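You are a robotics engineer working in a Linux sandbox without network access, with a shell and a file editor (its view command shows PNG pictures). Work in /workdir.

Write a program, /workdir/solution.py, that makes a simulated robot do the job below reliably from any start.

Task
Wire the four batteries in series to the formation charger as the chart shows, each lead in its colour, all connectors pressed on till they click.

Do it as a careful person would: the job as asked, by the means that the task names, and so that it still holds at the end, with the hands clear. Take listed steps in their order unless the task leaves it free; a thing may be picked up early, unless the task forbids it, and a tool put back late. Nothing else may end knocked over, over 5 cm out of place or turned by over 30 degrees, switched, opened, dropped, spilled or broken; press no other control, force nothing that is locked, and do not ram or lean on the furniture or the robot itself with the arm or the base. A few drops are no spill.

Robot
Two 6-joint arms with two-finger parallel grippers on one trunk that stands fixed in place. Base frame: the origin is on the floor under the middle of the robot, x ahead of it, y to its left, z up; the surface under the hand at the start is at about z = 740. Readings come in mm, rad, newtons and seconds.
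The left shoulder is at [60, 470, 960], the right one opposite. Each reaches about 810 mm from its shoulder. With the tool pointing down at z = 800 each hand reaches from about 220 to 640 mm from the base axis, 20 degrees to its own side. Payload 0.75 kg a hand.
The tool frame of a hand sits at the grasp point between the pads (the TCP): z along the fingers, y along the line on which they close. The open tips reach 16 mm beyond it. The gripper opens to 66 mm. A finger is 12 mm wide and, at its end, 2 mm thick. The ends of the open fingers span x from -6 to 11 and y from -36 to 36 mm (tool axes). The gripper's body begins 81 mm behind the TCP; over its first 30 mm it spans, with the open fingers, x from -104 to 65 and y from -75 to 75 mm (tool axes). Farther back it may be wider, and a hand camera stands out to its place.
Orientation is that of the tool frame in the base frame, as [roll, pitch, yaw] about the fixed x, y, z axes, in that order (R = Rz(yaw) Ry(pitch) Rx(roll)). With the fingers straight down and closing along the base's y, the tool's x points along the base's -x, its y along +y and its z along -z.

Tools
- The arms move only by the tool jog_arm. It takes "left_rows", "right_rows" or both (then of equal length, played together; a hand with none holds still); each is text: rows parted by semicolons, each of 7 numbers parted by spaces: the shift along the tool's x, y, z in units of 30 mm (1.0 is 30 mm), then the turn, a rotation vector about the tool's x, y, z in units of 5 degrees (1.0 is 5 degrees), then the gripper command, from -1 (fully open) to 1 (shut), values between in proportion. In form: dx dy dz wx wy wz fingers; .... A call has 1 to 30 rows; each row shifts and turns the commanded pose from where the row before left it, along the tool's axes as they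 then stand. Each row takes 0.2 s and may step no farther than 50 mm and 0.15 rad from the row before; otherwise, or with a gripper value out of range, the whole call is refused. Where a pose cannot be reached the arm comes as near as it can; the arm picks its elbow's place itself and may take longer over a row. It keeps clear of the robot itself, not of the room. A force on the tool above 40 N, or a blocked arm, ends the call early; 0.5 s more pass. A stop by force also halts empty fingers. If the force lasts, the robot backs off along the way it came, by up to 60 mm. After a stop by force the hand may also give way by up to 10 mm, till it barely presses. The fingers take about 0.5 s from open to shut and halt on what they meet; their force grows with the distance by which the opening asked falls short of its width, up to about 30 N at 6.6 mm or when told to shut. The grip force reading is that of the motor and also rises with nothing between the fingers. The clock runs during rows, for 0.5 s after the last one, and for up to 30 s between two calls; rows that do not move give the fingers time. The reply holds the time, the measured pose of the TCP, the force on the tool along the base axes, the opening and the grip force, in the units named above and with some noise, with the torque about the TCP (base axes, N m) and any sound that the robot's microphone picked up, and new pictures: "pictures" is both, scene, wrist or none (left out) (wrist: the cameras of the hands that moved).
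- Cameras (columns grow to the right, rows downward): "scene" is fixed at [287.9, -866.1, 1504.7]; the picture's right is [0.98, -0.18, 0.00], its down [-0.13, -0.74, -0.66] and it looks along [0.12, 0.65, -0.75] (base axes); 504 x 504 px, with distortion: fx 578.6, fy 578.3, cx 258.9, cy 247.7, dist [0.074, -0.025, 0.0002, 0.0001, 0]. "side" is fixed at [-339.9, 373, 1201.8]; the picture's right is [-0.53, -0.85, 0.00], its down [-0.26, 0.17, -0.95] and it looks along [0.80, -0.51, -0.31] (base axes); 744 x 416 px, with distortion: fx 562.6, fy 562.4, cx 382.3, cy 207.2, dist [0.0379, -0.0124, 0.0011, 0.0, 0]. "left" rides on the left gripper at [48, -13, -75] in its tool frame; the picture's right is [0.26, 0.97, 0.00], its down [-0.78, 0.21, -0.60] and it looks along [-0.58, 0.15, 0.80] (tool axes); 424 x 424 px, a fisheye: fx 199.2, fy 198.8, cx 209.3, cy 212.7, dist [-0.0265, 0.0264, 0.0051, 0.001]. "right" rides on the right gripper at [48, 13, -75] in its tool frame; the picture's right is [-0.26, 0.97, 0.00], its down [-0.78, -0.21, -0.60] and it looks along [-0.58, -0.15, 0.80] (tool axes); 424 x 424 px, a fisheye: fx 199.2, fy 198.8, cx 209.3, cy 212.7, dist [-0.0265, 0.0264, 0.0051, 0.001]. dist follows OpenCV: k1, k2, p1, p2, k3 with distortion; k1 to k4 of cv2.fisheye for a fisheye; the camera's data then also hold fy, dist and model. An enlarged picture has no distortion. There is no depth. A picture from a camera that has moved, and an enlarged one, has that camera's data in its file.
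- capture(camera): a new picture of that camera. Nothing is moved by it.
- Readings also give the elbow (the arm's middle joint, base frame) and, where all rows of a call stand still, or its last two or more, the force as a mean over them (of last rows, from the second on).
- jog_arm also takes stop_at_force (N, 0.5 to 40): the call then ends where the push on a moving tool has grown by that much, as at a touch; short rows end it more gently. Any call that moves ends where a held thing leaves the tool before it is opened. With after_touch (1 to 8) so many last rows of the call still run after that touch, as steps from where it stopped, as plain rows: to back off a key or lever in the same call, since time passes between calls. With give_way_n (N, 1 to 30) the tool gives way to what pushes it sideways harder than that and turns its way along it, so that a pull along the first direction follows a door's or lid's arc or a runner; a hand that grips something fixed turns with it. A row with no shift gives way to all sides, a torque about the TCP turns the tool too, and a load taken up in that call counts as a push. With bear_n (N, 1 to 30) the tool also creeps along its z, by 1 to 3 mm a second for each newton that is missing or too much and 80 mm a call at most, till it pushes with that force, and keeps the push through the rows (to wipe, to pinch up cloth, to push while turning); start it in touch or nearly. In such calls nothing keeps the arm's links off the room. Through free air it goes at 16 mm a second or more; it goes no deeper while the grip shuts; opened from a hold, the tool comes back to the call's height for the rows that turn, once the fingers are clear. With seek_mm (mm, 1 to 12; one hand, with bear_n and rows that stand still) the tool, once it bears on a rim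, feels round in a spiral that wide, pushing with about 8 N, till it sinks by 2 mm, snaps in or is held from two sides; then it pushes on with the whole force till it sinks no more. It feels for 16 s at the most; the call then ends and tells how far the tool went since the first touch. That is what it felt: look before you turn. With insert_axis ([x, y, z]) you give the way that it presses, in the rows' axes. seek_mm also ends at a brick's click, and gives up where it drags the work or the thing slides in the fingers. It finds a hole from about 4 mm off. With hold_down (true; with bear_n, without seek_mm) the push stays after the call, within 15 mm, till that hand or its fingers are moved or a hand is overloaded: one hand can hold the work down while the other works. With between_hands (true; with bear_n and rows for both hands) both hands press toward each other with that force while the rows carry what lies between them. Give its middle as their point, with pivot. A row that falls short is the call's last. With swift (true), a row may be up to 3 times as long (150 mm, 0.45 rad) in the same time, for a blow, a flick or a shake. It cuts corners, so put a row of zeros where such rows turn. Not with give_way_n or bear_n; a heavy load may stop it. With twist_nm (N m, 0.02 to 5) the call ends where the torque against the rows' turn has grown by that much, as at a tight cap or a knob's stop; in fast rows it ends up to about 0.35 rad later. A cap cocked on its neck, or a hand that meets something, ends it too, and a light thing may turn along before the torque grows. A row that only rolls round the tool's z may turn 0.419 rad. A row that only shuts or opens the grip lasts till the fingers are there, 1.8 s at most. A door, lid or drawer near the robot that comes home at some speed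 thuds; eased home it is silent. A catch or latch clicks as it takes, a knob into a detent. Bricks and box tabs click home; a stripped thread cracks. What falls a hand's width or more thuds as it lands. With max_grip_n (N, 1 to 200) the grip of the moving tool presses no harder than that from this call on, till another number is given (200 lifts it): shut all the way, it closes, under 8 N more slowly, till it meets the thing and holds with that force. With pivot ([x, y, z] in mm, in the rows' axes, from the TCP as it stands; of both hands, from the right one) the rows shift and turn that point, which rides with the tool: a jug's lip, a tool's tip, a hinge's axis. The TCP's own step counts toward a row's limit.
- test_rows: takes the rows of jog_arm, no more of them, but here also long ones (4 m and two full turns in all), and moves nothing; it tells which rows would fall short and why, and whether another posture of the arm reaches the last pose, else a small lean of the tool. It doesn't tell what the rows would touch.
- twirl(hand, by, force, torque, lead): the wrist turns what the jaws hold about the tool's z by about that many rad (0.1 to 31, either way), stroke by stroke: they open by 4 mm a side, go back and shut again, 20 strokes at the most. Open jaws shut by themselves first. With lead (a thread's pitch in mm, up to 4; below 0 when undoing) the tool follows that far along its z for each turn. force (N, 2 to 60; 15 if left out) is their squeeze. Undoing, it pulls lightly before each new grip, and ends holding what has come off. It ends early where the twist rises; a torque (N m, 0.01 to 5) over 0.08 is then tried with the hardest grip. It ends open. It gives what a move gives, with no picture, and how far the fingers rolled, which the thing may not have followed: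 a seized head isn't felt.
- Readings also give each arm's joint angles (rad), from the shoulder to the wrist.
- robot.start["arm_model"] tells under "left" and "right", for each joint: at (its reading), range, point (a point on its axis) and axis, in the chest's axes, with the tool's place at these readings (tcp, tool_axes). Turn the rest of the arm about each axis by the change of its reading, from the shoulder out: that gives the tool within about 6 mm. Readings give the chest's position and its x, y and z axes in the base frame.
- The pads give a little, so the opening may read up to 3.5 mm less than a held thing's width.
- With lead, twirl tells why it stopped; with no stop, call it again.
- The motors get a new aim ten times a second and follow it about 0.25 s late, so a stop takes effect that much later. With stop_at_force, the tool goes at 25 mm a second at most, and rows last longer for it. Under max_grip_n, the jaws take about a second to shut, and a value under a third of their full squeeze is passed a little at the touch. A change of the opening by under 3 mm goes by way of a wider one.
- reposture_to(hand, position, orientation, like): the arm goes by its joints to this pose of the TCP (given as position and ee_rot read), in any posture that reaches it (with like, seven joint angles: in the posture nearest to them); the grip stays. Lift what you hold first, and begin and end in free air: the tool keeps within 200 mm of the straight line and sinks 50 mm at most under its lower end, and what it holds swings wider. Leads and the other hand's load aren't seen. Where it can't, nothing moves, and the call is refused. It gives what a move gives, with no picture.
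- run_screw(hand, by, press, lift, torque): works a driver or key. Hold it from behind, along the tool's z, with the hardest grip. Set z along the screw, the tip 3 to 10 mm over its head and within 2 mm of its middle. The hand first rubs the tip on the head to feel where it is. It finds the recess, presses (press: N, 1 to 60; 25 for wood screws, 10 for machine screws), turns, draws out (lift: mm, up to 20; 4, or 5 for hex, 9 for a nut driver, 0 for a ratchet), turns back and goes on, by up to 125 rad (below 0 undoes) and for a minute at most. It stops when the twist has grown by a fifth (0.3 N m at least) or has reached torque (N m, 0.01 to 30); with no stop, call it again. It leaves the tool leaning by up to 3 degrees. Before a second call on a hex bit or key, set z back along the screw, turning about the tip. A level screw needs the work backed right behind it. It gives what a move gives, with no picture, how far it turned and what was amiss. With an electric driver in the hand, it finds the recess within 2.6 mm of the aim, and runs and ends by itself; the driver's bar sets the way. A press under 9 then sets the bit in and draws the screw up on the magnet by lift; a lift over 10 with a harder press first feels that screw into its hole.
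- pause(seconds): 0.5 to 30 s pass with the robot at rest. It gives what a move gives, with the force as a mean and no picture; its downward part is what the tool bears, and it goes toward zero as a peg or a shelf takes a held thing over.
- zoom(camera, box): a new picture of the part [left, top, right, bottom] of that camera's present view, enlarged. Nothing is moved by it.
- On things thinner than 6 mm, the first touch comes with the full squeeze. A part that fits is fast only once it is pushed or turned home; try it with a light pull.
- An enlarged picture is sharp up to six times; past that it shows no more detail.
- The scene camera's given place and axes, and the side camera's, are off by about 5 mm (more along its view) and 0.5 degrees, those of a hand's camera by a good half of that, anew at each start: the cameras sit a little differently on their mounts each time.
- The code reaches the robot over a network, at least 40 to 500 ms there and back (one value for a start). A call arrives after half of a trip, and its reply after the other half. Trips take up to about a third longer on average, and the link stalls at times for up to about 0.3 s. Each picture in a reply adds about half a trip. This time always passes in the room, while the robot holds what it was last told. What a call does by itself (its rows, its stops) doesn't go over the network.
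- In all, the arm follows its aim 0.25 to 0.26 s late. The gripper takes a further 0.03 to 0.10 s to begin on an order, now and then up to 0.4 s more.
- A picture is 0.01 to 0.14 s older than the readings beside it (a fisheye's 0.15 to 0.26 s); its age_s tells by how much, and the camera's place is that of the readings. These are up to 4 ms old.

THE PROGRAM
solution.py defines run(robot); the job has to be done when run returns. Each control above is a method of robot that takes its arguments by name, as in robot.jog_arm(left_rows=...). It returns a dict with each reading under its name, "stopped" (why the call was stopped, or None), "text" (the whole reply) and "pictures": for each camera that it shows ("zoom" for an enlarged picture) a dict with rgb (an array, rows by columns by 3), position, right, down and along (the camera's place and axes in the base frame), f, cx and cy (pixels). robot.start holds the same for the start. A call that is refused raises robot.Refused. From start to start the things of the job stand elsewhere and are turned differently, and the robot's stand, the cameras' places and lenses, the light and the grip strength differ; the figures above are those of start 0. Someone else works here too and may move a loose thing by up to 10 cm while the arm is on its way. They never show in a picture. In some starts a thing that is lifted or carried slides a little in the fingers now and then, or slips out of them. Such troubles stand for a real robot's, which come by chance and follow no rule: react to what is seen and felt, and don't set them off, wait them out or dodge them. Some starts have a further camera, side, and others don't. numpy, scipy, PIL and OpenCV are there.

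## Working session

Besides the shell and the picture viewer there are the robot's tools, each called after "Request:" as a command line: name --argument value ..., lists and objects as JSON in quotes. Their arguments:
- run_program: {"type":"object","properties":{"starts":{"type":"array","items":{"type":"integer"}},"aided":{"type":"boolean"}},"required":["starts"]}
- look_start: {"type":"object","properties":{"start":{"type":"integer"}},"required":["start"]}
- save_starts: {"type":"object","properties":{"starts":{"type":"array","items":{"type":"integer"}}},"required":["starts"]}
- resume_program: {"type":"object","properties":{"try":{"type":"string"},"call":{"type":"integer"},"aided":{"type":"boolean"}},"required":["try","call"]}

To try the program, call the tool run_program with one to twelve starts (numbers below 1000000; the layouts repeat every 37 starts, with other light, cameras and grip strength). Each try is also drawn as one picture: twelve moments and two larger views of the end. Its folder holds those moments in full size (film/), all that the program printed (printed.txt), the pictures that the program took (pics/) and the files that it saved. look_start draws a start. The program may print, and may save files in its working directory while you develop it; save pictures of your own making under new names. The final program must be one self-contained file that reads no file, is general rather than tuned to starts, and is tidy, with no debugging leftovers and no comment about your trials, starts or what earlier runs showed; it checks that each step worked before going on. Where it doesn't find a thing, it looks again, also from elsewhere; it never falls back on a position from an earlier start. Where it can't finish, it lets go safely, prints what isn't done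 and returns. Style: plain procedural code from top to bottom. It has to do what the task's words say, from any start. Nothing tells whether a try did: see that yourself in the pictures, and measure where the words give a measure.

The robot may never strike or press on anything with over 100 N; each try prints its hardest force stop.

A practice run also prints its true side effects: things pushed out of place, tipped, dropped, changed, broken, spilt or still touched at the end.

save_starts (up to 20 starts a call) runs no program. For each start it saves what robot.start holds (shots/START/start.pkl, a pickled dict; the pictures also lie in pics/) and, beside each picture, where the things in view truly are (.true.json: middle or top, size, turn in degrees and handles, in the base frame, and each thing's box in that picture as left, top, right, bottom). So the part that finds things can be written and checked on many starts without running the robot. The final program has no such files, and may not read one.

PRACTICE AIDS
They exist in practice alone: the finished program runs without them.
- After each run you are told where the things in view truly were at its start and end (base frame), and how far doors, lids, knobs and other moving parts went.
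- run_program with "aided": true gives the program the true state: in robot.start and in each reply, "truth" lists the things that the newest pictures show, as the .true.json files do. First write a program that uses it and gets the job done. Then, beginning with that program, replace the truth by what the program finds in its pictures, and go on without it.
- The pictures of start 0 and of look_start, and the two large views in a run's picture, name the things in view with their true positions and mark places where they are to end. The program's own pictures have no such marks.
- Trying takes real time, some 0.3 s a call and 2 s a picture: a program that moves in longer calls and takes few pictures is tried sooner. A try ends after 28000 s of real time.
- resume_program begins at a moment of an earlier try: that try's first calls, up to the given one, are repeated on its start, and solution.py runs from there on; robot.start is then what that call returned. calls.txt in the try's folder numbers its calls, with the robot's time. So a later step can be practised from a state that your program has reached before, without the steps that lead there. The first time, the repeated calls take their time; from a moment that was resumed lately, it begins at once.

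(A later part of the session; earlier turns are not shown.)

```bash
cd /workdir; cat src/d_plan.py
```

```text
# ---------------------------------------------------------------- planning

def sweep_distance(points):
    """How far points, given in the tool's frame, are from the room that the fingers sweep as they shut on a connector."""
    depth, x, y = 16 - points[..., 2], points[..., 0], abs(points[..., 1])
    out = np.stack([-depth, 0.95 * np.maximum(-2.2 - 0.32 * depth - x, x - 8 - 0.18 * depth),
                    np.maximum(RADIUS + 0.08 * depth - y, 0.93 * (y - PICK_OPENING / 2 - 2.3 - 0.38 * depth))], -1)
    return norm(np.maximum(out, 0)) + np.minimum(out.max(-1), 0)


def boot_gap(G):
    """The gap between the fingers and the boot, for tool poses in a connector's frame."""
    return sweep_distance(place(inverse(G), [(x, 0, BOOT_LEVEL) for x in (12, 16, 20)])).min(-1) - BOOT_RADIUS


def grasp_pose(around, lean, level):
    """The tool's pose in a connector's frame: the fingers close across it at this level, and lean from its axis."""
    R = turn(2, around) @ turn(1, lean) @ DOWN
    return pose(np.asarray(level)[..., None] * UP - R @ PINCH, R)


def grasps():
    """All grasps, by their turn about the connector and by their kind, and what each costs by itself."""
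    leans = np.radians([12, 24, 35, 44, 51, 57, 63, 70, 80, 90, 100, 112, 125, 140, 160])
    lean, level = combinations(np.concatenate([[0], leans, -leans, [np.pi]]), [5.5, 8, 11, 14, TOP_PINCH])
    G = grasp_pose(HEADINGS[:, None], lean, level)
    cost = shortfall(boot_gap(G), 4.0, 0.3) * np.where(level == TOP_PINCH, 0.3, 1) + 0.2 * np.minimum((level - 11) / 5, 1.8) ** 2
    return Record(poses=G, lean=lean, level=level, cost=cost, direct=abs(lean) < 1.6)


def shortfall(gap, ample, least):
    """No cost for an ample gap, a cost of 1 for the least one, and no way with less."""
    return np.where(gap >= least, ramp(gap, ample, least) ** 2, np.inf)


def tightness(gap):
    """What it costs to bring the gripper's body this near to something."""
    return 1.7 * shortfall(gap, 16, 0.5) + 1.5 * ramp(gap, 4, 0.5)


def posture_cost(arm, T, way_off, post=None, spare=None):
    """What it costs to hold the tool at these poses and to leave them along these shifts."""
    shape, T, way_off = T.shape[:-2], T.reshape(-1, 4, 4), np.broadcast_to(way_off, T.shape[:-2] + (3,)).reshape(-1, 3)
    q, off = solve(arm, T), solve(arm, shifted(T, way_off))
    cost = 0.6 * shortfall(np.minimum(slack(arm, q), slack(arm, off) + 0.04), 0.25, 0.03) + 0.1 * q[:, 3] ** 2
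    cost[~(abs(q - off).max(1) < 0.9)] = np.inf
    for test in (lambda good: tightness(body_clearance(arm, q[good], post, spare)),
                 lambda good: shortfall(finger_clearance(T[good], PICK_OPENING, post, spare), 4.5, 0.6),
                 lambda good: shortfall(body_clearance(arm, off[good], post, spare), 12, 4)):
        good = np.isfinite(cost)
        if good.any():
            cost[good] += test(good)
    return cost.reshape(shape), q.reshape(shape + (6,))


def pick_costs(arm, connector, kinds):
    """What each grasp costs on a connector where it is, and the joint angles for it."""
    T = connector.pose @ kinds.poses
    cost, q = np.where(T[..., 2, 2] < -0.45, kinds.cost, np.inf), np.zeros(T.shape[:2] + (6,))
    if connector.post is not None and connector.clicked:
        cost[:, kinds.level == TOP_PINCH] += 2
    cost[place(T, finger_points(PICK_OPENING)[[1, 5, 61, 65]])[..., 2].min(-1) < TABLE + 0.6] = np.inf
    good = np.isfinite(cost)
    more, q[good] = posture_cost(arm, T[good], -50 * T[good][:, :3, 2], spare=connector)
    cost[good] += more
    good = np.isfinite(cost)
    clutter = connector.clutter
    if clutter is None:
        clutter = np.vstack([np.zeros((1, 3))] + [other.cable for other in world.loose if other.cable is not None])
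    clutter = clutter[(norm(clutter - connector.middle) < 70) & (norm(clutter - connector.middle) > 13)]
    depths = ramp(sweep_distance(place(inverse(T[good]), clutter[::len(clutter) // 400 + 1])), 5, -1) ** 2
    cost[good] += 1.2 * depths.max(-1, initial=0) + 0.8 * np.minimum(depths.sum(-1) / 12, 1)
    for failed in world.failed_grasps:
        cost[good] += 0.8 * np.exp(-(norm(T[good][:, :3, 3] - failed[:3, 3]) / 15) ** 2 - (norm(T[good][:, :3, :3] - failed[:3, :3]).max(-1) / 0.4) ** 2)
    return cost, q


def seat_pose(post, heading, level=SEAT):
    """The pose of a connector on a post, or above it."""
    return world.fixture @ pose((*POSTS[post], level), turn(2, heading))


def seat_costs(arm, post, G):
    """What it costs to plug with these grasps, by grasp and by the boot's heading, and the joint angles for it."""
    cost, q = posture_cost(arm, seat_pose(post, HEADINGS) @ G[:, None], 30 * UP, post)
    return cost + 0.3 * (np.arccos(np.clip(-G[:, 2, 2, None], -1, 1)) / 0.8) ** 2, q


def ends_on(link):
    """The connectors that are on a link's posts."""
    return [world.plugged[post] for post in link.posts if post in world.plugged]


def boot_costs(link, post, anchor):
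    """Prefers a boot that points off the batteries and not away from the lead's other end, or the cable may get under the rim."""
    way = place(inverse(world.fixture), anchor)[:2] - POSTS[post]
    toward = np.cos(HEADINGS - np.arctan2(way[1], way[0]))
    return 0.12 * (1 - np.cos(HEADINGS - link.outward)) + (1.5 * ramp(toward, 0.1, -0.95) if ends_on(link) else 0.4 * (1 - toward))


def plugging_costs(kinds, pick_q, seats, boots):
    """What it costs to plug a connector once it is picked, by grasp."""
    (seat, seat_q), count = seats, len(HEADINGS)
    boot = boots[(np.arange(count) - np.arange(count)[:, None]) % count]
    roll = np.nan_to_num(abs(pick_q[..., 5][:, kinds.direct, None] - seat_q[..., 5]))
    cost = np.full(pick_q.shape[:2], np.inf)
    cost[:, kinds.direct] = (seat + boot[:, None] + 0.05 * roll).min(2)
    return cost


def cable_needed(anchor, points):
    """The length of the shortest line from `anchor` to each point that passes over the batteries and the charger."""
    line = anchor + np.linspace(0, 1, 30)[:, None] * (points[:, None] - anchor)
    local, ground = place(inverse(world.fixture), line), np.zeros(line.shape[:2])
    for low, high in BLOCKS:
        ground = np.maximum(ground, np.all((local[..., :2] > low[:2]) & (local[..., :2] < high[:2]), -1) * (high[2] + 4.0))
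    line[..., 2] = np.maximum(line[..., 2], ground)
    return (norm(line - anchor) + norm(line - points[:, None])).max(1)


def bench_spots(step, margin):
    """A grid of points at the height of a lying connector's middle."""
    x, y = (np.arange(low + margin, high - margin, step) for low, high in zip(*BENCH))
    return place(world.fixture, np.column_stack(combinations(x, y, [TABLE + RADIUS])))


def spot_costs(spots):
    """What speaks against a connector lying at these spots: walls and the table's edges near by, and a long reach."""
    local = place(inverse(world.fixture), spots)[..., :2]
    edge = np.minimum(local - BENCH[0], BENCH[1] - local).min(-1)
    walls = np.minimum(fixture_distance(spots), room_distance(shifted_to(spots, 800), posts=False) * 1.5)
    reach = np.min([norm((spots - arm.shoulder)[:, :2]) for arm in world.arms], axis=0)
    return 2.5 * ramp(walls, 70, 0) ** 2 + 1.5 * ramp(edge, 65, 15) ** 2 + 3 * ramp(reach, 570, 720)


def crowding(spots, others):
    """What it costs that these connectors and their cables lie near the spots."""
    cost = np.zeros(len(spots))
    for other in others:
        cost += 2 * ramp(norm(spots - other.middle), 85, 25) ** 2
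        if other.cable is not None:
            cost += 0.4 * ramp(cKDTree(other.cable).query(spots)[0], 45, 15)
    return cost


def open_spots(anchor, shortest, longest, others, here):
    """Spots on the table with room round them that take this much cable from `anchor`, if possible near `here`, and their costs."""
    spots = bench_spots(10, 25)
    spots = spots[(norm(spots - anchor) < CABLE_LENGTH + 100) & (room_distance(spots + 20 * UP) > 25)]
    needed = cable_needed(anchor, spots)
    cost = spot_costs(spots) + crowding(spots, others) + 0.001 * norm(spots - here) + np.maximum(0.01 * (shortest - needed), 0.06 * (needed - longest)).clip(0)
    chosen = []
    for _ in range(14):
        chosen.append(np.argmin(cost + 100 * (norm(spots[:, None] - spots[chosen]) < 32).any(1)))
    return spots[chosen], cost[chosen]


def lying_poses(spots):
    """By spot and by the heading of its top, the pose of a connector that lies there with its x axis down."""
    return pose(spots[:, None], turn(2, HEADINGS[::2]) @ turn(1, np.pi / 2)) @ pose((0, 0, -HEIGHT / 2))


def prospects(spots, post, spare=None):
    """By spot and by the heading of its top, about what it would cost to plug a connector that lies there."""
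    lean = np.radians(np.outer([1, -1], [35, 44, 51, 57, 63, 70, 80, 90, 110, 130]).ravel())
    G = grasp_pose(np.pi * (lean > 0), lean, np.where(abs(lean) < 1.5, TOP_PINCH, 11))
    T, cost = lying_poses(spots)[:, :, None] @ G, 7
    for arm in world.arms:
        plugging = np.minimum(seat_costs(arm, post, G)[0].min(1), 4)
        cost = np.minimum(cost, (posture_cost(arm, T, -50 * T[..., :3, 2], spare=spare)[0] + plugging).min(-1))
    return sum(share * np.roll(cost, shift, 1) for shift, share in zip(range(-2, 3), (0.1, 0.25, 0.3, 0.25, 0.1)))


def laying_spots(link, post):
    """Spots where a lead's other end may lie once this one is on `post`, and about what it would cost to plug it from there."""
    top, other_post = place(seat_pose(post, 0), (0, 0, BOOT_LEVEL)), link.posts[post == link.posts[0]]
    spots, cost = open_spots(top, 195, 215, [], top)
    return spots, cost + 0.6 * prospects(spots, other_post).mean(1)


def covering(link, others):
    """What it costs that the cable of a link will hang over these connectors."""
    middle = np.append(np.mean([POSTS[post] for post in link.posts], axis=0), TABLE + RADIUS) + 70 * turn(2, link.outward)[:, 0]
    return sum(4 * ramp(norm(other.middle - place(world.fixture, middle)), 110, 60) for other in others)


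def choose_spot(arm, link, post, connector):
    """Where to lay the other end of a connector's lead before plugging this one on `post`, and what this choice of lead costs."""
    (spots, cost), others = link.spots[post], [other for other in world.loose if other is not connector and other is not connector.partner]
    cost = cost + crowding(spots, others) + 0.02 * np.maximum(norm((spots - arm.shoulder)[:, :2]) - 620, 0)
    cost += sum(0.5 * ramp(norm(spots - spot), 50, 20) for spot in world.tried)
    own = 0.2 * spot_costs(connector.middle[None])[0] + sum(0.8 * (norm(connector.middle - spot) < 25) for spot in world.tried)
    return spots[cost.argmin()], cost.min() + own + covering(link, others)


def resting_spots(connector, anchor, post):
    """Spots to which a connector may be moved, and by spot and heading what it would cost to plug it on `post` from there."""
    spots, cost = open_spots(anchor, 0, 200, [other for other in world.loose if other is not connector], connector.middle)
    return spots, cost[:, None] + prospects(spots, post, connector)


def moving_costs(arm, connector, kinds, pick_q, anchor, post):
    """By grasp, what it costs to lay a picked connector down anew and to plug it from there."""
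    spots, costs = resting_spots(connector, anchor, post)
    best = np.argsort(costs.ravel())[:40]
    T = shifted(lying_poses(spots).reshape(-1, 1, 4, 4)[best] @ grasp_pose(np.pi * (kinds.lean > 0), kinds.lean, kinds.level), 2 * UP)
    cost, q = posture_cost(arm, T, -50 * T[..., :3, 2], spare=connector)
    cost = costs.ravel()[best, None] + 0.5 * cost + 0.15 * np.nan_to_num(abs(pick_q[:, None, :, 5] - q[..., 5]))
    return np.minimum(cost.min(1), 5 + 0.4 * (abs(kinds.lean) - 1.3) ** 2)


def resting_poses(arm, held, anchor, post):
    """Tool poses at which the held connector is just over the table and would lie well for plugging it on `post`; the best first."""
    heading, tilt = combinations(HEADINGS[::2], np.radians(np.arange(-50, 51, 10)))
    R = turn(2, heading) @ turn(1, tilt) @ DOWN
    axis, boot = R @ held[:3, 2], R @ held[:3, 0]
    rise, facing = axis[:, 2], np.round(np.arctan2(axis[:, 1], axis[:, 0]) / HEADINGS[2]).astype(int)
    height = np.maximum(HEIGHT / 2 * abs(rise) + RADIUS * np.sqrt(1 - np.minimum(rise ** 2, 1)), BOOT_RADIUS - BOOT_END * boot[:, 2]) + 2
    own = np.interp(rise, [-1, -0.75, -0.1, 0.1, 0.9, 0.99], [4, 1.5, 0, 0, 1, 0]) + 0.3 * tilt ** 2
    poses = []
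    for spot, costs in zip(*resting_spots(connector_at(tool(arm) @ held, None), anchor, post)):
        T = pose(shifted_to(spot, TABLE) + height[:, None] * UP - R @ place(held, (0, 0, HEIGHT / 2)), R)
        total, q = posture_cost(arm, T, -50 * R[:, :, 2])
        total = (0.5 * total + own + np.where(rise > 0.95, costs.min() + 0.5, costs[facing])
                 + 0.3 * (1 - boot @ unit(anchor - spot)) + 0.1 * np.nan_to_num(abs(q[:, 5] - joints(arm)[5])))
        poses += [(total[k], T[k]) for k in np.argsort(total)[:2] if np.isfinite(total[k])]
    return [T for _, T in sorted(poses, key=lambda item: item[0])]
```

```bash
cd /workdir; cat src/e_act.py
```

```text
# ---------------------------------------------------------------- handling

def holds(arm):
    return abs(world.reply[arm.name + '_width'] - 2 * RADIUS + 1) < 2.2


def centred(held):
    """A connector's pose in the tool's frame, as the shut fingers leave it."""
    axis = held[:3, 2]
    R = Rotation.from_rotvec(np.cross(axis, unit(axis * (1, 0, 1)))).as_matrix() @ held[:3, :3]
    pinched = place(held, (0, 0, (PINCH - held[:3, 3]) @ axis))
    return pose(pinched * (1, 0, 1) - R[:, 2] * ((PINCH - held[:3, 3]) @ axis), R)


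def take(arm, connector, grasp):
    """Shuts the fingers on a connector; gives its pose in the tool's frame, or None."""
    goal = connector.pose @ grasp
    stand_off = next((T for T in (shifted(goal @ pose((0, 0, -50)), rise * UP) for rise in (30, 15)) if slack(arm, solve(arm, T)) > 0), goal @ pose((0, 0, -50)))
    world.failed_grasps.append(goal)
    make_way(arm)
    arm.opening = PICK_OPENING
    if not (travel(arm, solve(arm, stand_off), 25) and glide(arm, goal @ pose((0, 0, -50))) and glide(arm, goal @ pose((0, 0, -27)), rest=2)):
        return None
    seen = connector.pose if connector.post else last_look(arm, connector)
    if seen is not None:
        goal = seen @ grasp
        settle(arm, goal @ pose((0, 0, -22)), PINCH, 1.0)
        glide(arm, goal @ pose((0, 0, -3)), 6)
        if norm(tool(arm)[:3, 3] - goal[:3, 3]) < 8 and settle(arm, goal, PINCH, 0.6) < 2:
            grip(arm, 0, 5)
            if holds(arm):
                return centred(inverse(tool(arm)) @ seen)
    let_go(arm)
    return None


def lift(arm):
    """Lifts what the fingers have taken; lets go if it doesn't come along."""
    if glide(arm, shifted(tool(arm), 32 * UP), 8, force=0) and holds(arm):
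        world.failed_grasps.pop()
        return True
    let_go(arm)
    return False


def let_go(arm):
    """Opens the fingers and draws the hand back."""
    grip(arm, PICK_OPENING, 4)
    start = tool(arm)
    for back, rise in ((50, 0), (35, 10), (20, 25), (0, 40)):
        if glide(arm, shifted(start @ pose((0, 0, -back)), rise * UP), 10):
            break
    glide(arm, shifted(tool(arm), 30 * UP), 20)


def reach_with(arm, q, point, target):
    """Sets the first three of these joint angles so that a point of the tool comes to `target`."""
    q = q.copy()
    for _ in range(8):
        at = place(forward(arm, q), point)
        J = (place(forward(arm, q[:, None] + 1e-4 * np.eye(6)[:3]), point) - at[:, None]) / 1e-4
        step = np.linalg.solve(J @ np.swapaxes(J, 1, 2) + 50 * np.eye(3), J @ (target - at)[..., None])[..., 0]
        q[:, :3] = np.clip(q[:, :3] + np.clip(step, -0.3, 0.3), (JOINT_LOW + arm.offset)[:3], (JOINT_HIGH + arm.offset)[:3])
    return q


def load_clearance(arm, q, held, post=None):
    """The least gap between the room and the arm with the connector that it holds."""
    T = forward(arm, q)
    points = place(T @ held, [(0, 0, 6), (0, 0, 27)])
    load = np.minimum(room_distance(points, post), loose_distance(points)).min(-1) - 12
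    return np.minimum(np.minimum(body_clearance(arm, q, post) - 4, finger_clearance(T, 2 * RADIUS, post)), load)


def carry(arm, held, goal, anchor, post=None, vias=()):
    """Takes the held connector to the tool pose `goal`, clear of everything and within its cable's length of `anchor`.

    The cable's root goes by way of `vias`; the wrist turns at the first of them, where the cable hangs down from the hand.
    """
    ends, point = np.array([joints(arm), solve(arm, goal)]), place(held, CABLE_HANGS)
    a, b = place(forward(arm, ends), point)
    paths = [(34.0 * bool(vias) + 0.015 * norm(b - a), np.vstack([ends[:1], straight(arm, goal)]))]
    for height in (0, 805, 877, 892, 912, 935, 965):
        over_a, over_b = (shifted_to(p, max(height, p[2])) for p in (a, b))
        for penalty, detour in [(0.5, [])] if not vias else [(0.5, [vias[0], *vias]), (30.0, [])]:
            corners, leg = np.array([a, over_a, *detour, over_b, b]), 2 if detour else 1
            part = np.linspace(0, len(corners) - 1, 16 * len(corners) - 15)
            line = np.column_stack([np.interp(part, np.arange(len(corners)), column) for column in corners.T])
            for choice, window in enumerate(((leg, leg + 1), (leg - 0.7, leg + 0.7), (leg + 0.3, len(corners) - 1.9))):
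                q = reach_with(arm, ends[0] + ramp(part, *window)[:, None] * (ends[1] - ends[0]), point, line)
                short = norm(place(forward(arm, q), point) - line).max()
                paths.append((penalty + 0.3 * choice + 0.02 * short + 0.015 * norm(np.diff(corners, axis=0)).sum(), np.vstack([q[:-1], ends[1:]])))
    best = None
    for cost, q in paths:
        if slack(arm, q).min() > -0.08 and abs(np.diff(q, axis=0)).max() < 0.6 and (best is None or cost < best[0]):
            gaps, line = load_clearance(arm, q, held, post), place(forward(arm, q), point)
            needed = np.minimum(12, np.minimum(gaps[0] + 0.15 * norm(line - a), gaps[-1] + 0.15 * norm(line - b)))
            stretch = cable_needed(anchor, line) if anchor is not None else np.zeros(1)
            cost += 2 * max((needed - gaps).max(), 0) + 0.5 * max(stretch.max() - max(stretch[0], stretch[-1], CABLE_LENGTH - 10), 0)
            if best is None or cost < best[0]:
                best = cost, q, gaps.min() - min(gaps[0], gaps[-1], 2)
    return best is not None and best[2] > -2 and follow(arm, best[1], 20.0, rest=2) and holds(arm)


def show_pose(arm, held, anchor, goal):
    """A tool pose, if possible on the way to `goal`, at which the hand's camera sees bare table behind the held connector."""
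    now, point = tool(arm), place(held, (0, 0, HEIGHT / 2))
    here = place(now, point)
    x, y, z, pitch, roll, yaw = combinations(*[[0, -30, 30, -70, 70, -120, 120]] * 2, [790, 830, 880], [0, -0.4, 0.4], [0, -0.4, 0.4], [0, -0.7, 0.7])
    R, spots = turn(2, yaw) @ now[:3, :3] @ turn(1, pitch) @ turn(0, roll), np.column_stack([here[0] + x, here[1] + y, z])
    T = pose(spots - R @ point, R)
    cameras, q = place(T, arm.mount[:3, 3]), solve(arm, T)
    stretch = np.maximum(cable_needed(anchor, spots) - max(CABLE_LENGTH - 15, cable_needed(anchor, here[None])[0]), 0)
    cost = 0.002 * (norm(spots - here) + norm(spots - goal)) + 0.25 * (abs(pitch) + abs(roll) + abs(yaw)) + 0.04 * stretch
    others = np.vstack([np.zeros((1, 3))] + [np.vstack([other.middle, *([] if other.cable is None else other.cable)]) for other in world.loose])
    for across in np.array([(0, 0, 0), (22, 0, 8), (-22, 0, -8), (0, 16, 0), (0, -16, 0)]):
        way = unit(place(T, point + across) - cameras)
        ground = cameras + way * ((TABLE + 5 - cameras[:, 2]) / np.minimum(way[:, 2], -1e-3))[:, None]
        local = place(inverse(world.fixture), ground)[:, :2]
        bare = np.isinf(fixture_range(cameras, way)) & np.all((local > BENCH[0]) & (local < (220, BENCH[1][1])), -1)
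        cost += 0.6 * ~bare + 0.12 * (cKDTree(others).query(ground)[0] < 18)
    cost[slack(arm, q) < 0.05] = np.inf
    chosen = np.argsort(cost)[:400]
    cost = cost[chosen] + shortfall(np.nan_to_num(load_clearance(arm, q[chosen], held)), 14, 7)
    return T[chosen[cost.argmin()]] if np.isfinite(cost.min()) else now


def lower_on_post(arm, post, heading, held):
    """Lets the held connector feel its way on to the post; gives the tool's pose on the seat, or None after lifting it off again."""
    seated, mouth, clicks = seat_pose(post, heading) @ inverse(held), held[:3, 3], world.clicks
    for height in (10, 6, 3):
        creep(arm, shifted(seated, (POST_TOP - SEAT + height) * UP), mouth)
    if settle(arm, shifted(seated, (POST_TOP - SEAT + 3) * UP), mouth, 1.6) < 4:
        lower = forward(arm, solve(arm, shifted(tool(arm), -5 * UP)) - arm.offset)
        axis = unit((inverse(forward(arm, arm.read)) @ lower)[:3, 3])
        note(world.robot.jog_arm(**{arm.name + '_rows': '0 0 0 0 0 0 1;0 0 0 0 0 0 1'}, bear_n=7, seek_mm=7, insert_axis=axis.tolist()))
        arm.aim, arm.way, arm.lead = arm.read, np.zeros(6), np.zeros(6)
        off = place(tool(arm), mouth) - place(seated, mouth)
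        if world.clicks > clicks or (norm(off[:2]) < 6 and off[2] < 8):
            return shifted(seated, off * (1, 1, 0) * min(1, 2 / (norm(off[:2]) + 0.01)))
    for _ in range(6):
        if place(tool(arm), mouth)[2] < POST_TOP + 12:
            glide(arm, shifted(tool(arm), 7 * UP), 4)
    return None


def bear_down(arm, seated, forces, centring=0.0):
    """Presses harder and harder till a click is heard or the tool leaves its pose `seated`; steers against a drift by `centring`."""
    clicks, steer = world.clicks, np.zeros(2)
    for force in forces:
        off = tool(arm)[:3, 3] - seated[:3, 3]
        steer -= centring * off[:2]
        if world.clicks > clicks or off[2] < -5 or norm(off[:2]) > 8:
            break
        if not follow(arm, [solve(arm, shifted(seated, (*steer, off[2] - 0.5)))], rest=2, force=force):
            break
    follow(arm, [joints(arm)], force=4)


def press_top(arm, post):
    """Presses a connector that sits loose on its post home with the shut fingertips."""
    G = grasp_pose(0, np.radians([0, 12, -12, 24, -24]), HEIGHT + 3.5)
    cost, q = seat_costs(arm, post, G)
    kind, heading = np.unravel_index((cost + 0.1 * np.nan_to_num(abs(q - joints(arm)).max(-1))).argmin(), cost.shape)
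    seated, clicks = seat_pose(post, HEADINGS[heading]) @ G[kind], world.clicks
    arm.opening = 0
    if np.isfinite(cost.min()) and travel(arm, solve(arm, shifted(seated, 35 * UP)), 20):
        glide(arm, shifted(seated, 20 * UP), 8)
        settle(arm, shifted(seated, 14 * UP), PINCH, 1.0)
        glide(arm, shifted(seated, 2 * UP), 3, force=2)
        if world.clicks == clicks:
            bear_down(arm, seated, (7, 12, 17, 22, 27, 31), 0.6)
        glide(arm, shifted(tool(arm), 45 * UP), 12)


def set_down(arm, held, link, post, anchor):
    """Puts the held connector on the table so that it can be plugged on `post` from there, and lets go."""
    for goal in resting_poses(arm, held, anchor, post)[:6] if holds(arm) else ():
        vias = [anchor + 125 * UP] if abs(solve(arm, goal) - joints(arm))[5] > 1.6 else []
        if carry(arm, held, shifted(goal, 18 * UP), anchor, vias=vias):
            glide(arm, shifted(goal, 4 * UP), 6)
            creep(arm, goal, PINCH)
            break
        if not holds(arm):
            break
    for end in ends_on(link):
        end.far_end = shifted_to(place(tool(arm) @ held, (0, 0, HEIGHT / 2)), TABLE + RADIUS)
    let_go(arm)


def choose_heading(arm, held, link, post, anchor):
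    """The best heading of the boot on `post`, and the tool's pose over the post for it."""
    cost, q = (value[0] for value in seat_costs(arm, post, inverse(held)[None]))
    cost = cost + boot_costs(link, post, anchor) + 0.05 * np.nan_to_num(abs(q[:, 5] - joints(arm)[5]))
    heading = HEADINGS[cost.argmin()]
    return heading, seat_pose(post, heading, POST_TOP + 16) @ inverse(held) if np.isfinite(cost.min()) else None


def lay(arm, held, link, post, source, spot):
    """Lifts the held connector till its lead's other end, now at `source`, hangs free, and lowers that end on to `spot`."""
    hover, point = choose_heading(arm, held, link, post, spot)[1], place(held, CABLE_HANGS)
    if hover is None:
        return False
    track = np.vstack([np.linspace(place(tool(arm), point), source, 20), np.linspace(source, spot, 20)])
    height = CABLE_LENGTH + (945 if fixture_distance(shifted_to(track, TABLE + RADIUS)).min() < 3 else 825)
    q = reach_with(arm, solve(arm, hover)[None], point, spot[None] + (CABLE_LENGTH + 5) * UP)[0]
    return carry(arm, held, forward(arm, q), None, vias=[shifted_to(source, height), shifted_to(spot, height)])


def plug(arm, held, link, post, anchor):
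    """Puts the held connector on `post` and presses it home; its lead's other end is at `anchor`."""
    for attempt in range(4):
        if attempt and holds(arm):
            carry(arm, held, show_pose(arm, held, anchor, seat_pose(post, 0, POST_TOP + 25)[:3, 3]), anchor)
            held = look_in_hand(arm, link.colour, held)
        heading, hover = choose_heading(arm, held, link, post, anchor)
        vias = [anchor + 125 * UP, place(seat_pose(post, heading), (85, 0, 70))] if ends_on(link) else []
        if hover is None or not holds(arm) or not carry(arm, held, hover, anchor, post, vias):
            break
        clicks = world.clicks
        seated = lower_on_post(arm, post, heading, held)
        if seated is not None:
            if world.clicks == clicks:
                bear_down(arm, seated, (8, 12, 16, 19))
            world.plugged[post] = connector_at(seat_pose(post, heading), link.colour, post, far_end=anchor, bystanders=[other.middle for other in world.loose])
            let_go(arm)
            for _ in range(2):
                if world.clicks == clicks:
                    press_top(arm, post)
            world.plugged[post].clicked = world.clicks > clicks
            return
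    set_down(arm, held, link, post, anchor)
```

```bash
cd /workdir; cat src/f_job.py src/z_run.py
```

```text
# ---------------------------------------------------------------- the job

def done(link):
    return sum(end.clicked for end in ends_on(link)) == 2


def count_loose(colour):
    return sum(2 - len(ends_on(link)) for link in LINKS if link.colour == colour)


def observe(colour):
    """Finds the loose connectors of a colour, and their cables; looks farther while some are missing."""
    near, far = ('right', 'left') if colour == 'black' else ('left', 'right')
    views, count = [], count_loose(colour)
    for stage, side in enumerate((near, 'strips', far)):
        views += survey(LOOKOUTS[side])
        world.loose = []
        found = find_connectors(views, colour, count, [753])
        if stage and len(found) < count:
            found = find_connectors(views, colour, count, [753, 775, 795, 815])
        if len(found) == count:
            break
    for other in COLOURS:
        if other != colour and count_loose(other) and (stage or 'black' not in (colour, other)):
            find_connectors(views, other, count_loose(other), [753])
    for name in {connector.colour for connector in world.loose}:
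        pair_up(views, name)
    return found


def mismatch(connector, end):
    """What speaks against a connector being on the lead of a plugged `end`: it isn't where that was left, or it was there before."""
    if end.post is None:
        return 0.0
    return min((norm(connector.middle - end.far_end) / 35) ** 2, 12) - 6 + 10 * any(norm(connector.middle - spot) < 7 for spot in end.bystanders)


def pair_up(views, colour):
    """Gives each loose connector of a colour its lead's other end, how sure that is, and the course of its cable."""
    loose = [connector for connector in world.loose if connector.colour == colour]
    ends = loose + [ends_on(link)[0] for link in LINKS if link.colour == colour and len(ends_on(link)) == 1]
    cables = trace_cables(views, colour, ends) if len(ends) > 1 else {}
    ways = sorted((sum(cables[one, other][0] + mismatch(ends[one], ends[other]) - 24 for one, other in pairs), pairs)
                  for pairs in pairings(list(range(len(ends))), count_loose(colour) - len(loose)))
    for pair in ways[0][1]:
        cost, course = cables[pair]
        for one, other in (pair, pair[::-1]):
            ends[one].partner = ends[other]
            ends[one].sureness = min([total - ways[0][0] for total, pairs in ways if pair not in pairs], default=99)
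            ends[one].cable = np.linspace(course[:-1], course[1:], 3, endpoint=False).reshape(-1, 3) if cost < 15 else None


def bare_posts(posts, distances):
    """Those of these posts whose bright tops show in pictures from above."""
    views = survey([POSTS[post] for post in posts], POST_TOP, distances)
    marks = [tuple(mark[:2]) for match in filter(None, map(match_posts, views)) for mark in match.marks]
    return [post for post in posts if POSTS[post] in marks]


def check_posts():
    """Strikes off the connectors whose posts show bare, and do so again at a second look."""
    for post in bare_posts(bare_posts(list(world.plugged), (190, 230)), (150, 175)):
        del world.plugged[post]


def best_option(link, connectors):
    """The best choice of connector, arm, grasp and post for the next end of a link; None if there is no way.

    A connector is plugged directly if that can be done well, or else it is first laid down anew.
    """
    posts, kinds, options = [post for post in link.posts if post not in world.plugged], grasps(), []
    for arm in world.arms:
        picks = [(connector, *pick_costs(arm, connector, kinds)) for connector in connectors if norm(connector.middle - arm.shoulder) < 780]
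        for post in posts if picks else ():
            seats = seat_costs(arm, post, kinds.poses[0, kinds.direct])
            for connector, pick, q in picks:
                anchor, rest = (ends_on(link)[0].middle, 0.0) if ends_on(link) else choose_spot(arm, link, post, connector)
                options.append(Record(arm=arm, connector=connector, post=post, anchor=anchor, rest=rest, direct=True, pick=pick, q=q,
                                      costs=pick + plugging_costs(kinds, q, seats, boot_costs(link, post, anchor))))
    extra = 2.0 + 0.7 * min(link.setbacks, MOST_SETBACKS)
    if all(option.costs.min() > extra + 1 for option in options):
        for option in [Record(**vars(option)) for option in options if option.connector.post is None and np.isfinite(option.pick.min())]:
            anchor, option.direct = option.anchor if ends_on(link) else option.connector.middle, False
            option.costs = option.pick + extra + moving_costs(option.arm, option.connector, kinds, option.q, anchor, option.post)
            options.append(option)
    for option in options:
        option.cost, option.grasp = option.costs.min(), kinds.poses.reshape(-1, 4, 4)[option.costs.argmin()]
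    return min((option for option in options if option.cost < 13), key=lambda option: option.cost + option.rest, default=None)


def deliver(link, option, held, source):
    """Plugs the held connector or lays it where it can be plugged from; a first end's partner is fetched from `source` before."""
    arm, anchor = option.arm, option.anchor if ends_on(link) else source
    if option.direct and not ends_on(link):
        world.tried.append(option.anchor)
        link.setbacks = 0
        if lay(arm, held, link, option.post, source, option.anchor):
            anchor = option.anchor
    (plug if option.direct else set_down)(arm, held, link, option.post, anchor)


def advance(link):
    """Looks for the next end of a link on the table, takes it and delivers it."""
    connectors = observe(link.colour)
    if ends_on(link):
        connectors = [connector for connector in connectors if connector.partner is ends_on(link)[0] and connector.sureness > 5]
    else:
        connectors = [connector for connector in connectors if connector.partner is None or connector.partner.post is None]
    option = best_option(link, connectors)
    if option is None:
        link.setbacks += MOST_SETBACKS
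        return
    connector = option.connector
    for end in ends_on(link):
        end.far_end = connector.middle
    option = best_option(link, [connector]) if examine(option.arm, connector) else None
    link.setbacks += 1 if option else 2
    world.tried.append(connector.middle)
    held = option and take(option.arm, connector, option.grasp)
    if held is not None and lift(option.arm):
        world.loose = [other for other in world.loose if other is not connector]
        deliver(link, option, held, (connector.partner or connector).middle)


def replug(link, end):
    """Pulls an end off its post and plugs it anew: it hasn't clicked, or its lead's other end can't be had where it lies."""
    del world.plugged[end.post]
    option, pops = best_option(link, [end]), world.pops
    held = option and take(option.arm, end, option.grasp)
    if held is not None and lift(option.arm):
        deliver(link, option, held, end.far_end)
        return
    world.plugged[end.post], link.setbacks = end, MOST_SETBACKS - 1
    if held is not None:
        end.clicked = world.pops == pops
    check_posts()


def wire(link):
    """Works on a link till both its ends have clicked or the tries are used up."""
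    world.loose, world.tried, world.failed_grasps = [], [], []
    for _ in range(12):
        ends, pops = sorted(ends_on(link), key=lambda end: end.clicked), world.pops
        if done(link):
            return
        link.spots = link.spots or {post: laying_spots(link, post) for post in link.posts}
        if ends and (not ends[0].clicked or link.setbacks >= MOST_SETBACKS):
            replug(link, ends[0])
        else:
            advance(link)
            if world.pops > pops:
                check_posts()


def set_up(robot):
    """Finds the batteries, calibrates both arms and finds the chart; tells whether that worked."""
    world.robot, world.arms = robot, [new_arm(name, robot.start) for name in ('left', 'right')]
    note(robot.start)
    for arm in world.arms:
        resume(arm)
        park(arm)
    first, views = find_fixture() or find_fixture(), []
    for arm in sorted(world.arms, key=lambda arm: arm is not first):
        make_way(arm)
        more = first and (calibrate_arm(arm) or calibrate_arm(arm))
        if not more:
            return False
        views += more
    for view in views:
        aim_view(view)
        classify(view)
    find_chart(views + survey(LOOKOUTS['strips']))
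    return True


def run(robot):
    if set_up(robot):
        observe('blue')
        charger_links = sorted(LINKS[:2], key=lambda link: covering(link, [other for other in world.loose if other.colour != link.colour]))
        for _ in range(3):
            for link in charger_links + LINKS[2:]:
                wire(link)
            check_posts()
            if all(map(done, LINKS)):
                break
    for arm in world.arms:
        park(arm)
    for link in LINKS:
        if not done(link):
            print(f'Not done: the {link.colour} lead from {link.posts[0]} to {link.posts[1]}.')
```

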